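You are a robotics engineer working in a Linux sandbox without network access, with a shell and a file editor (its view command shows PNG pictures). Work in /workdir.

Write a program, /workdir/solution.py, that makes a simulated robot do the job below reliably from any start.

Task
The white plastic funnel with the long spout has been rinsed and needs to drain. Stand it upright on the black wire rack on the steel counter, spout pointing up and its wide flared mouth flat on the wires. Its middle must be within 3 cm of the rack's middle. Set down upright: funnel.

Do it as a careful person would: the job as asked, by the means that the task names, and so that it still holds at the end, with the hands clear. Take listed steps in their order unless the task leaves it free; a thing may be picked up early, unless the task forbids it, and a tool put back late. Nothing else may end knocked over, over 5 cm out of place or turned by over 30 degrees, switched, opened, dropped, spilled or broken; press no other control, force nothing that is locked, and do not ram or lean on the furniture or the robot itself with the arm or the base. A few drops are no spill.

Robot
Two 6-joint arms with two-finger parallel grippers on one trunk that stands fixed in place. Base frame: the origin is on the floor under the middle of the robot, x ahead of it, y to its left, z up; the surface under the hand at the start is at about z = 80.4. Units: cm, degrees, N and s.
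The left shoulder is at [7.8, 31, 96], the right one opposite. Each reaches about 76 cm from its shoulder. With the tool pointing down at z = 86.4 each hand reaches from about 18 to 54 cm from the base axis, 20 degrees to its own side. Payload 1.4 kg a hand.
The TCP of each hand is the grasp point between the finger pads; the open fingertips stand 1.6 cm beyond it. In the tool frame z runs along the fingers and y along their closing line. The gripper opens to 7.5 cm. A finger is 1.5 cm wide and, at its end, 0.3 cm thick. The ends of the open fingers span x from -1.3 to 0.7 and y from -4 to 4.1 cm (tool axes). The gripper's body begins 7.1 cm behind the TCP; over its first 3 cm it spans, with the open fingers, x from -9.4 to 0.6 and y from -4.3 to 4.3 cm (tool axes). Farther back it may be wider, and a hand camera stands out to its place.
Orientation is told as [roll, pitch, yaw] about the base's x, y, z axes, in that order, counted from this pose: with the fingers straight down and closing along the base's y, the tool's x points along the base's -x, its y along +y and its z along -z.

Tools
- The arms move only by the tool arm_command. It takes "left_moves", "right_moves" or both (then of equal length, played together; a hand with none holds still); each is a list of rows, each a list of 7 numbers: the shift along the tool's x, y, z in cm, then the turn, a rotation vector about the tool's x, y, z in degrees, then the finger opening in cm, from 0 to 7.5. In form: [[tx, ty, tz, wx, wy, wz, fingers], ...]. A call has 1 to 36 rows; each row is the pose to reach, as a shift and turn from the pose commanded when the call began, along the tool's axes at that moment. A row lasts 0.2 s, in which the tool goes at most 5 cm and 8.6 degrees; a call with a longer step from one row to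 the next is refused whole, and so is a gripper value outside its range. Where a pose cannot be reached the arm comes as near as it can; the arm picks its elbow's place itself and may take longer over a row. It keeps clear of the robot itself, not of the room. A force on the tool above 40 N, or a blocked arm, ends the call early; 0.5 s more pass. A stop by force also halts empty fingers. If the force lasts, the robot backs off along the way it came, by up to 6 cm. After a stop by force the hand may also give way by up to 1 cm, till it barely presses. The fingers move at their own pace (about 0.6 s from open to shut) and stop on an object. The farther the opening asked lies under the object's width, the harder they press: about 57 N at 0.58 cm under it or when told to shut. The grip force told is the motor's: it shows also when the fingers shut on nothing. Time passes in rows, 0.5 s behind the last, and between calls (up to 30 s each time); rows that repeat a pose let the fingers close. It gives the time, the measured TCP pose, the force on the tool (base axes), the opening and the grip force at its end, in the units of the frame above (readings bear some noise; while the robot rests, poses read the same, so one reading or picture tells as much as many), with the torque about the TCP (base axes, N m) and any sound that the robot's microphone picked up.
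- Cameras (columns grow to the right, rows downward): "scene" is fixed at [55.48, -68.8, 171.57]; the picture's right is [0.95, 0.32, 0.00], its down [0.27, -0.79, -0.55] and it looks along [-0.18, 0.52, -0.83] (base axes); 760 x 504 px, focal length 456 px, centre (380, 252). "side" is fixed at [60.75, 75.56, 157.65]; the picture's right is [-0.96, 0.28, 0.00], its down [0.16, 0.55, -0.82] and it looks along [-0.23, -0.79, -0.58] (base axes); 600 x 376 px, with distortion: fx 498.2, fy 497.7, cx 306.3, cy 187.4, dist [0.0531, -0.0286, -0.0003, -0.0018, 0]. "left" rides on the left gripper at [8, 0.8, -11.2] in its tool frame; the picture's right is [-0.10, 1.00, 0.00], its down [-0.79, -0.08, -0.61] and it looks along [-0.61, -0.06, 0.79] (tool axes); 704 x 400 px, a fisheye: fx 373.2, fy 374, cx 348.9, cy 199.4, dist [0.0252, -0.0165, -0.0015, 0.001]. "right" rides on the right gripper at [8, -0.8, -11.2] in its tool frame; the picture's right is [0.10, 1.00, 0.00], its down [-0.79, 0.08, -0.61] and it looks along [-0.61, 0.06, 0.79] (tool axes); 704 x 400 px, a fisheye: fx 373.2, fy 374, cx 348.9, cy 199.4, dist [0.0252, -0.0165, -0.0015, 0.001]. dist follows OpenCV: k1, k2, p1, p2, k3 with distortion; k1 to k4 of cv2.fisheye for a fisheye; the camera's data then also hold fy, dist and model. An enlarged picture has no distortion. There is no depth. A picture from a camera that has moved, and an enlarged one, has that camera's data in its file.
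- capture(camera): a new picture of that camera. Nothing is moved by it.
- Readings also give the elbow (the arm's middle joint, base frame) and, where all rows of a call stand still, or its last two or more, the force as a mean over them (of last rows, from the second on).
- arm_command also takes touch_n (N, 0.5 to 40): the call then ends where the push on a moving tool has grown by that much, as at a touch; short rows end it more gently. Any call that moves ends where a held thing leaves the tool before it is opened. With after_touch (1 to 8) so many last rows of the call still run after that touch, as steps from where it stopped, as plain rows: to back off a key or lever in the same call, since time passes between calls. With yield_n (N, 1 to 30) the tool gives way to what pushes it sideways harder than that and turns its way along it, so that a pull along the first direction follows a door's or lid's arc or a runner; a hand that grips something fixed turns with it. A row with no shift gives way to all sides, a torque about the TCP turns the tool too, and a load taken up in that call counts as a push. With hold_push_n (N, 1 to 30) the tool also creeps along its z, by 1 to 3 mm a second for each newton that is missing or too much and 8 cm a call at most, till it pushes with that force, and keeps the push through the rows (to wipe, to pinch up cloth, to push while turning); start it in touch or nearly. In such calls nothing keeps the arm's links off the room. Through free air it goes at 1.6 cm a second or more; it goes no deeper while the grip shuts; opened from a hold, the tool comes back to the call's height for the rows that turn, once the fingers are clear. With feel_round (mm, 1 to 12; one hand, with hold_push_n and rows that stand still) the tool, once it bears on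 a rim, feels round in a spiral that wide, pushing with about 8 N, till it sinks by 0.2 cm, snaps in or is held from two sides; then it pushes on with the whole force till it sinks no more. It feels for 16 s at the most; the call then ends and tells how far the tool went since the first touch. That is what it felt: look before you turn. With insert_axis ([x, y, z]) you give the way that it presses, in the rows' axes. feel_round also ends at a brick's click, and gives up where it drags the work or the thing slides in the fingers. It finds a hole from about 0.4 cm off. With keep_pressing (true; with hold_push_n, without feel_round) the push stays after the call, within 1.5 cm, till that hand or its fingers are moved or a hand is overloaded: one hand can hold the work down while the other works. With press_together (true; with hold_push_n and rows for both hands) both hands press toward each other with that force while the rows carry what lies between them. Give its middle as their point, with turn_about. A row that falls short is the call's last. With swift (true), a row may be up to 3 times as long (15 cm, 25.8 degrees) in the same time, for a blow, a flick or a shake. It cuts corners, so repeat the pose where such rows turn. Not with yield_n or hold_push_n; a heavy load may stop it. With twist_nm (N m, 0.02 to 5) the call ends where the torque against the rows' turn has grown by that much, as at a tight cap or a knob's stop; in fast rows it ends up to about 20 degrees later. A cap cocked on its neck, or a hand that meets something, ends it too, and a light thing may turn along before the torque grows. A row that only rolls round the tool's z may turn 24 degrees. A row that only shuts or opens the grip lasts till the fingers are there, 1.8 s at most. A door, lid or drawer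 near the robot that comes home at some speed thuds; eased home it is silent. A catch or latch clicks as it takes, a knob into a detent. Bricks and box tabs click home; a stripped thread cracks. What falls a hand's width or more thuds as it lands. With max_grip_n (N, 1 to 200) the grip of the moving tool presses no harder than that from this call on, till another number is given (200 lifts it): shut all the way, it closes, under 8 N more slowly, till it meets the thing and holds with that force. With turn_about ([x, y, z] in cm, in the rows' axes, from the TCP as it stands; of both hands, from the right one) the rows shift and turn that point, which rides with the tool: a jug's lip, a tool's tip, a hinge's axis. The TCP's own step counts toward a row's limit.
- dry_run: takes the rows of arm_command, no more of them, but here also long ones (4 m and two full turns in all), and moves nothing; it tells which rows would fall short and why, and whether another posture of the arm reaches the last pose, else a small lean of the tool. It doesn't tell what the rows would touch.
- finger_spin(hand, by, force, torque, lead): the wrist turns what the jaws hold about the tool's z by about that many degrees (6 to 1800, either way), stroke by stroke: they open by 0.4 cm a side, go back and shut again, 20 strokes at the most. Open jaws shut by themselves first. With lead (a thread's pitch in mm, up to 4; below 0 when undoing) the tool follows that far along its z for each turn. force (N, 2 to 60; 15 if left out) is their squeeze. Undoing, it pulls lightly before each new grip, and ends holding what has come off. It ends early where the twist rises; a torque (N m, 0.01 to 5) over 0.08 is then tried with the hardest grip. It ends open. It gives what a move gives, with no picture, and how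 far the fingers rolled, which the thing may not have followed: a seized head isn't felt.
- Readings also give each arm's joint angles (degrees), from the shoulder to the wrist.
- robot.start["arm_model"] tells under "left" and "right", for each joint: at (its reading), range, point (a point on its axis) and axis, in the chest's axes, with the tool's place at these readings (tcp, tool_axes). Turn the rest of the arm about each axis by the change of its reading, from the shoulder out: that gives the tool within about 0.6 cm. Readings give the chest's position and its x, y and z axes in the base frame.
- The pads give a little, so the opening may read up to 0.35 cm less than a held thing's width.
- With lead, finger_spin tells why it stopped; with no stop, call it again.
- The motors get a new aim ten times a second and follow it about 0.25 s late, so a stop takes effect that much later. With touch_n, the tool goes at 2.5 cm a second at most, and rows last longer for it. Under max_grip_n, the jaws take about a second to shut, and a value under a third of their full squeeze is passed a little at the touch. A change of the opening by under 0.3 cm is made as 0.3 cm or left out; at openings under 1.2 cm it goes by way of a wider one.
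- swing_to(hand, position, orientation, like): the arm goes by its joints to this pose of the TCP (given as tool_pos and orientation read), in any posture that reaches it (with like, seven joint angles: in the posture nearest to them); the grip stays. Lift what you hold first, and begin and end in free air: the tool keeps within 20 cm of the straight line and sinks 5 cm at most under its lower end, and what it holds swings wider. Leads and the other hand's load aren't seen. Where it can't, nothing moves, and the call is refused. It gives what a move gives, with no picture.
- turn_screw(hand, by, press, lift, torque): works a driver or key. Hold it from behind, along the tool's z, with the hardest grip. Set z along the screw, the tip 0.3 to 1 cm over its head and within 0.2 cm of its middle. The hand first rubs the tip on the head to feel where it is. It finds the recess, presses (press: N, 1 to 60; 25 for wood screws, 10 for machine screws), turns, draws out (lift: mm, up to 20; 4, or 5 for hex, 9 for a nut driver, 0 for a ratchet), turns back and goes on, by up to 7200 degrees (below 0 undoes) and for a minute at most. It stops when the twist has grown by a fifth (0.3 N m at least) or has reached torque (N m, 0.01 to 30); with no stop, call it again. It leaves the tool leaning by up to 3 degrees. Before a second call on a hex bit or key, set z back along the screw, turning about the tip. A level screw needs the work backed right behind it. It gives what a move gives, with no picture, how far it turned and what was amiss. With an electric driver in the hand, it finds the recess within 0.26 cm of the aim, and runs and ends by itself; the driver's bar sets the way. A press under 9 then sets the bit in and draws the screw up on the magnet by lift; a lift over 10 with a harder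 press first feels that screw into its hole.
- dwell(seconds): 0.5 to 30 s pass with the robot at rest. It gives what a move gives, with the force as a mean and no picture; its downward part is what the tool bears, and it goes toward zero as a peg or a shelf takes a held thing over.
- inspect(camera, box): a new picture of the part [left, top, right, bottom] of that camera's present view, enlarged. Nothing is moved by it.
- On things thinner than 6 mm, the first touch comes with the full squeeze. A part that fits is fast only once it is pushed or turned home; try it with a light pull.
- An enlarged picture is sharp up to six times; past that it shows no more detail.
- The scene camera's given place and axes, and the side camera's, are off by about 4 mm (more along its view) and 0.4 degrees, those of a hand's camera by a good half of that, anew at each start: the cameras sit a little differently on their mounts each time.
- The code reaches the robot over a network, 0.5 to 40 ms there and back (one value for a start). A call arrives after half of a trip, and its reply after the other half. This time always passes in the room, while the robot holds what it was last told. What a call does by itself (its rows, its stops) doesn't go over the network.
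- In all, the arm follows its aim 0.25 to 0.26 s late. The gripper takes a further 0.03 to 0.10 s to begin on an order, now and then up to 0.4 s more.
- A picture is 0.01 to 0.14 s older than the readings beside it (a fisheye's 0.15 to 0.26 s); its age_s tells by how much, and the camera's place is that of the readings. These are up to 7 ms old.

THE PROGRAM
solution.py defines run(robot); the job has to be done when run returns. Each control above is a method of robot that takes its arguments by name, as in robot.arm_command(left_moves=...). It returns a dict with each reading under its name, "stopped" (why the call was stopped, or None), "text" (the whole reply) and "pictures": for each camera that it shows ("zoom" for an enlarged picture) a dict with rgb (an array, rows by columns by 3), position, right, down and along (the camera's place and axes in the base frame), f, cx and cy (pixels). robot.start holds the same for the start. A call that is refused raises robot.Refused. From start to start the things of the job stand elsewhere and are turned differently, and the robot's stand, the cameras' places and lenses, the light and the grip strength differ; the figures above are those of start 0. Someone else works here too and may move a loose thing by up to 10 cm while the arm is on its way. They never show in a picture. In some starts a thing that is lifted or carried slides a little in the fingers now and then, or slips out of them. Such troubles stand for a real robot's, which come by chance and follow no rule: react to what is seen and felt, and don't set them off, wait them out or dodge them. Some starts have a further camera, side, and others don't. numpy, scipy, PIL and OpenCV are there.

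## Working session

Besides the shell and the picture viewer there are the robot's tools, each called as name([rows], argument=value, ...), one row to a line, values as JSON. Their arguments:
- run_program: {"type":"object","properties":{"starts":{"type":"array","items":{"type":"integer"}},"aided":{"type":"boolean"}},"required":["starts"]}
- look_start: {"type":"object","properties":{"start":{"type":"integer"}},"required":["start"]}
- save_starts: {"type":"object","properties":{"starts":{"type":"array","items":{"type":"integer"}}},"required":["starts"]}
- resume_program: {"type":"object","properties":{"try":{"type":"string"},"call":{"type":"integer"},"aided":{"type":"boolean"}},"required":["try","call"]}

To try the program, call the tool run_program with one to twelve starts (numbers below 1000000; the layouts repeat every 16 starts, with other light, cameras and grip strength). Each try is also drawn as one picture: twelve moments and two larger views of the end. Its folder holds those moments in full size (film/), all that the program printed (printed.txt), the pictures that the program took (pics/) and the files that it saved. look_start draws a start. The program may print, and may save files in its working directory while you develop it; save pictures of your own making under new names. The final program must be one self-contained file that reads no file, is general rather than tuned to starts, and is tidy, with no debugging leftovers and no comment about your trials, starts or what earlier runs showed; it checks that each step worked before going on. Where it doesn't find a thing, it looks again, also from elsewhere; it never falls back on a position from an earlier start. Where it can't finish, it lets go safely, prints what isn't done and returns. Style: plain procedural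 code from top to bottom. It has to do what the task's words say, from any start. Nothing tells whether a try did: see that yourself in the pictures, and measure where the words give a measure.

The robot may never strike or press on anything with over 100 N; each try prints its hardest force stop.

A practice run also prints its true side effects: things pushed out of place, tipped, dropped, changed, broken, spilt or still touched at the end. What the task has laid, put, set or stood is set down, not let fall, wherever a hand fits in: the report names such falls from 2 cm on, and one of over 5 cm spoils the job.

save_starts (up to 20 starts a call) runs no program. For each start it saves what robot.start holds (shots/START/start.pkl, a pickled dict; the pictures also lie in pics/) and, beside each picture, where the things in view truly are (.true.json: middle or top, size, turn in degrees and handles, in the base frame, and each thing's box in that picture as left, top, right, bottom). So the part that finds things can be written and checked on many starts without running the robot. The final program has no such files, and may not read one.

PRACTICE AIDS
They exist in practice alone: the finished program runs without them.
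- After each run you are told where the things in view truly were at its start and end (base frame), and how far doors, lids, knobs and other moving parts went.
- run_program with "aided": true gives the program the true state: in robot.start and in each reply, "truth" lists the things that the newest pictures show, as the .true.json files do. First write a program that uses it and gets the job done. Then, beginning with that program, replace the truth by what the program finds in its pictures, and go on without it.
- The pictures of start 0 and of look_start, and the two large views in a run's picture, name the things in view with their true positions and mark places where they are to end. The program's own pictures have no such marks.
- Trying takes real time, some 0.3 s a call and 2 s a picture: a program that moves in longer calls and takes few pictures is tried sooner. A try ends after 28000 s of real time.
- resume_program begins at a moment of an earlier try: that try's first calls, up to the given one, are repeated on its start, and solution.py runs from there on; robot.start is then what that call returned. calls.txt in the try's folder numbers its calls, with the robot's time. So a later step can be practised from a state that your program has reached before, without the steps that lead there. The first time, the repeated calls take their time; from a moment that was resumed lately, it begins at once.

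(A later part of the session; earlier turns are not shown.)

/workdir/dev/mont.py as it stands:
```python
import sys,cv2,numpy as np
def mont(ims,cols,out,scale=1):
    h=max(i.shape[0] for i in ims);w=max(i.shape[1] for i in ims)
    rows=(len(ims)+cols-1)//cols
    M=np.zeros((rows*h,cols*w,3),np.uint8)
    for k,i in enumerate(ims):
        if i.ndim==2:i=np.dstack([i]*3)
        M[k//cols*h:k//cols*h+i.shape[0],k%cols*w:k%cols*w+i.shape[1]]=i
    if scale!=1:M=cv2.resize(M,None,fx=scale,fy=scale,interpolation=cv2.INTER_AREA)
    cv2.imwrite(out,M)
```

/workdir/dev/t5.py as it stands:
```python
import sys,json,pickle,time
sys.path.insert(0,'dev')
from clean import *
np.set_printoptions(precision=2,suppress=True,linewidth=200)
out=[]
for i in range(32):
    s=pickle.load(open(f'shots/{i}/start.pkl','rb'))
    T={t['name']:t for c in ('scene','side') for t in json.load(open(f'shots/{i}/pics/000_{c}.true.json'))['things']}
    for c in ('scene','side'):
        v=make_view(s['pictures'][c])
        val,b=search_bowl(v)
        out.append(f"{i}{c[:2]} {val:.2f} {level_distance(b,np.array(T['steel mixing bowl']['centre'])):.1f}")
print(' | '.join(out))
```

View /workdir/dev/z.png

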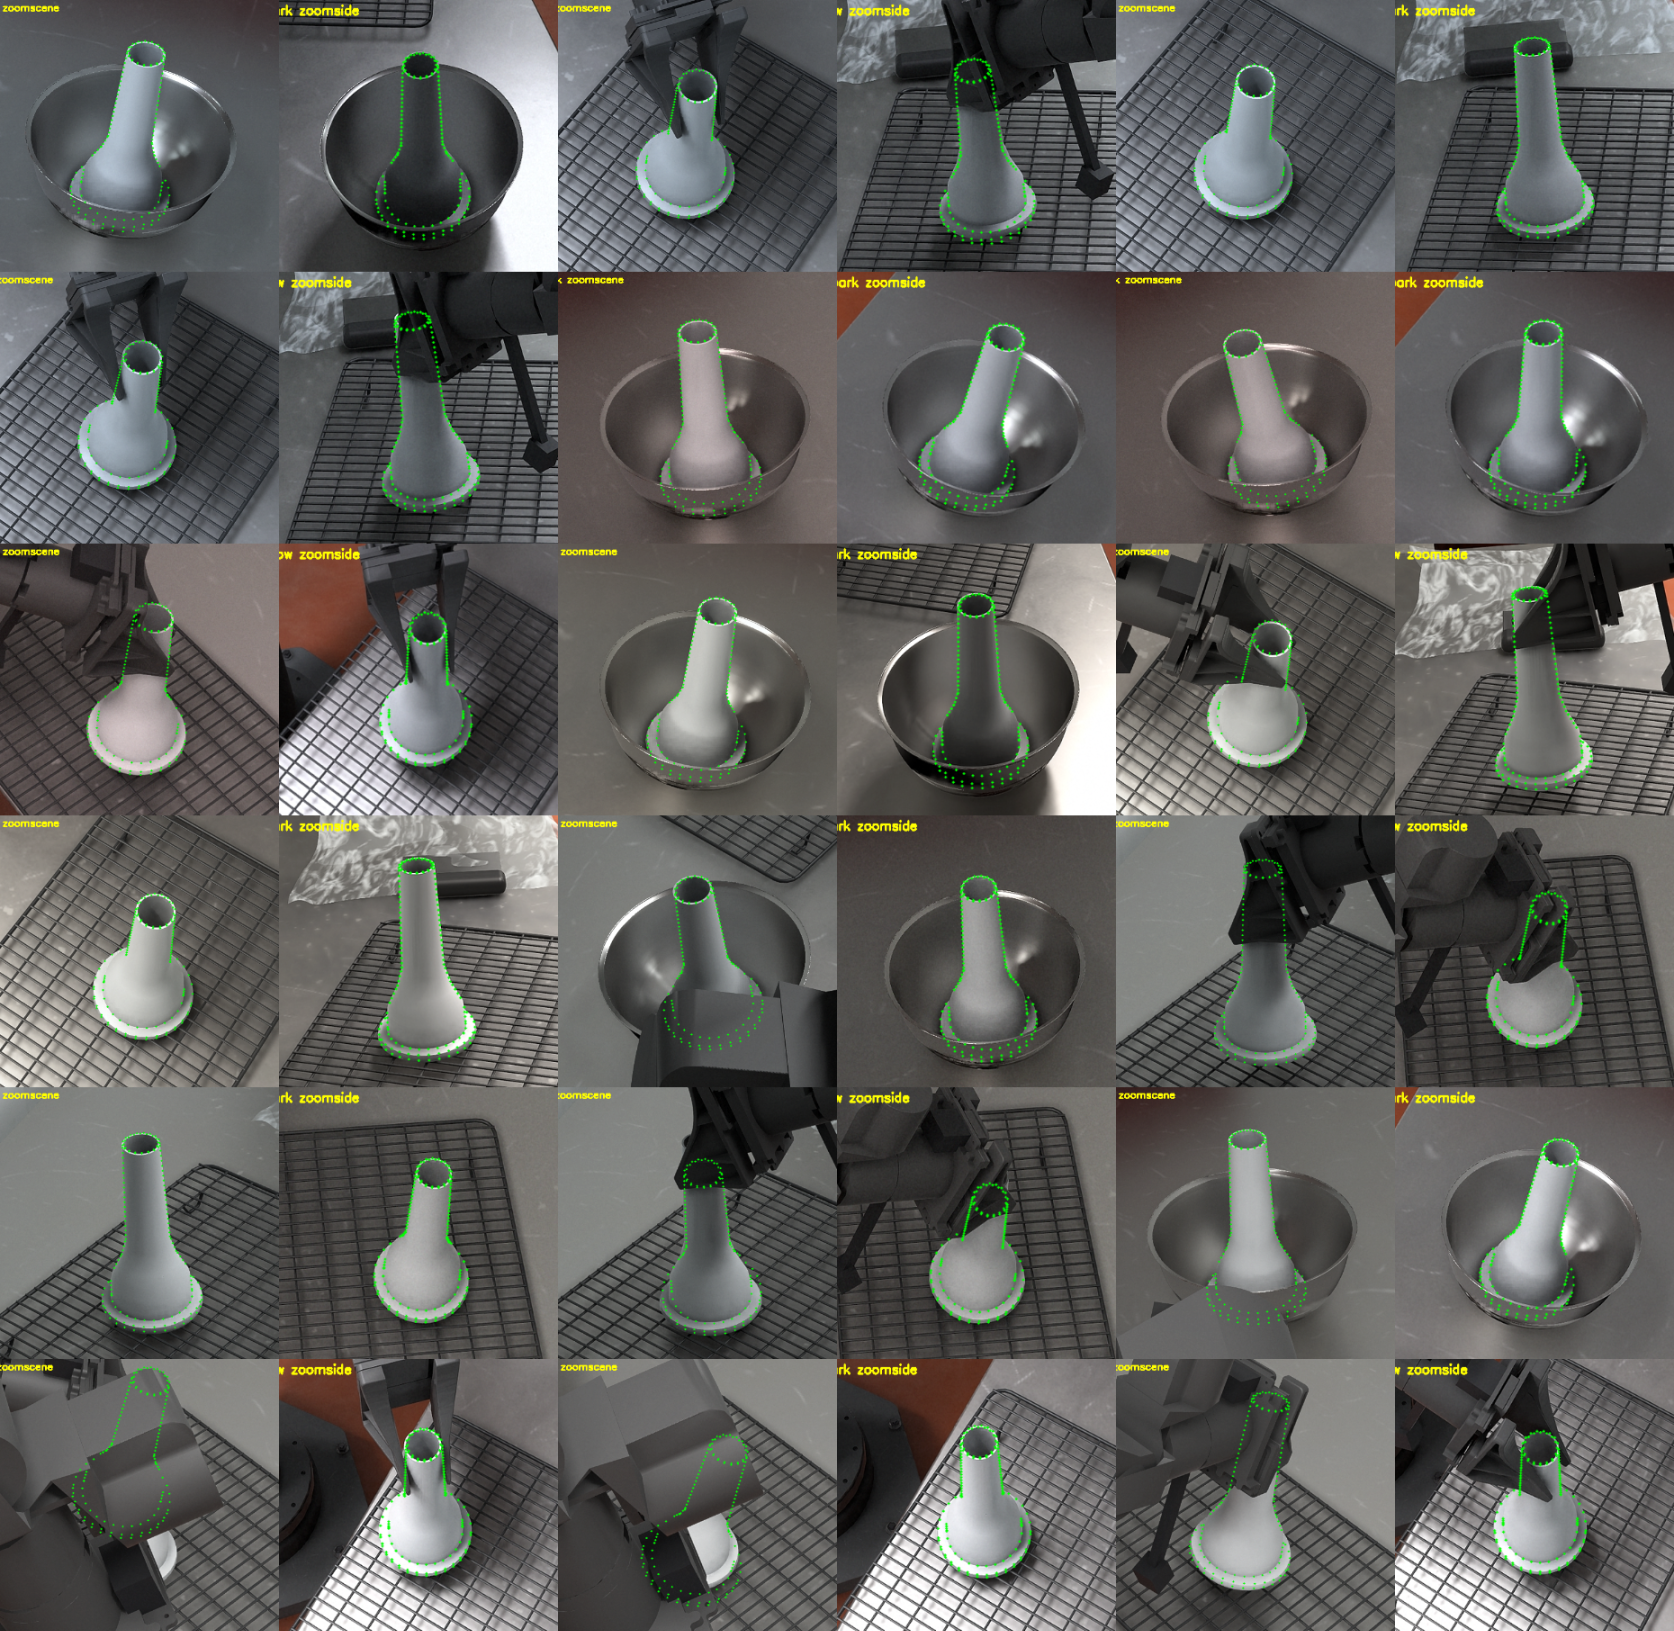

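```bash
cd /workdir; python - <<'E'
import json
for i in range(32):
    o=[]
    for c in ('scene','side'):
        o.append([(t['name'][:14]) for t in json.load(open(f'shots/{i}/pics/000_{c}.true.json'))['things']])
    if any('steel mixing b' not in x for x in o): print(i,o)
E
```

```text
3 [['stuffing funne', 'cooling rack'], ['stuffing funne', 'cooling rack']]
11 [['stuffing funne', 'cooling rack'], ['stuffing funne', 'cooling rack']]
14 [['stuffing funne', 'cooling rack'], ['stuffing funne', 'cooling rack']]
15 [['stuffing funne', 'cooling rack'], ['stuffing funne', 'cooling rack']]
19 [['stuffing funne', 'cooling rack'], ['stuffing funne', 'cooling rack']]
27 [['stuffing funne', 'cooling rack'], ['stuffing funne', 'cooling rack']]
30 [['stuffing funne', 'cooling rack'], ['stuffing funne', 'cooling rack']]
31 [['stuffing funne', 'cooling rack'], ['stuffing funne', 'cooling rack']]
```

```bash
cd /workdir; sed -i "s|T\['steel mixing bowl'\]|T['stuffing funnel']|" dev/t5.py; python dev/t5.py
python - <<'E'
import cv2
a=cv2.imread('shots/2/pics/000_scene.png');b=cv2.imread('shots/2/pics/000_side.png');c=cv2.imread('shots/13/pics/000_scene.png')
print(a.shape,b.shape,c.shape)
import sys; sys.path.insert(0,'dev')
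from mont import mont
mont([a,b,c,cv2.imread('shots/13/pics/000_side.png')],2,'dev/z.png')
E
```

```text
0sc 0.54 1.1 | 0si 0.67 0.5 | 1sc 0.54 1.5 | 1si 0.35 0.5 | 2sc 0.53 1.8 | 2si 0.41 1.6 | 3sc 0.49 0.7 | 3si 0.72 0.0 | 4sc 0.40 0.0 | 4si 0.40 0.7 | 5sc 0.49 1.0 | 5si 0.79 0.7 | 6sc 0.33 53.8 | 6si 0.53 0.7 | 7sc 0.62 1.6 | 7si 0.47 1.6 | 8sc 0.51 0.5 | 8si 0.54 0.0 | 9sc 0.45 0.7 | 9si 0.76 0.5 | 10sc 0.52 1.4 | 10si 0.66 0.5 | 11sc 0.39 0.5 | 11si 0.57 0.7 | 12sc 0.56 0.5 | 12si 0.58 1.0 | 13sc 0.53 0.5 | 13si 0.47 1.1 | 14sc 0.55 0.5 | 14si 0.56 1.1 | 15sc 0.58 89.5 | 15si 0.54 1.1 | 16sc 0.49 1.4 | 16si 0.50 0.5 | 17sc 0.50 1.1 | 17si 0.78 0.7 | 18sc 0.63 0.5 | 18si 0.45 0.5 | 19sc 0.66 0.5 | 19si 0.64 0.5 | 20sc 0.45 1.6 | 20si 0.68 0.7 | 21sc 0.55 1.6 | 21si 0.72 1.1 | 22sc 0.55 1.4 | 22si 0.52 0.5 | 23sc 0.59 0.5 | 23si 0.68 0.7 | 24sc 0.59 1.0 | 24si 0.56 0.7 | 25sc 0.49 0.7 | 25si 0.69 0.5 | 26sc 0.53 1.5 | 26si 0.66 0.5 | 27sc 0.51 1.0 | 27si 0.52 0.7 | 28sc 0.60 0.5 | 28si 0.73 0.0 | 29sc 0.62 0.5 | 29si 0.47 1.1 | 30sc 0.50 1.6 | 30si 0.72 1.0 | 31sc 0.51 0.0 | 31si 0.56 0.5
(504, 760, 3) (376, 600, 3) (504, 760, 3)
```

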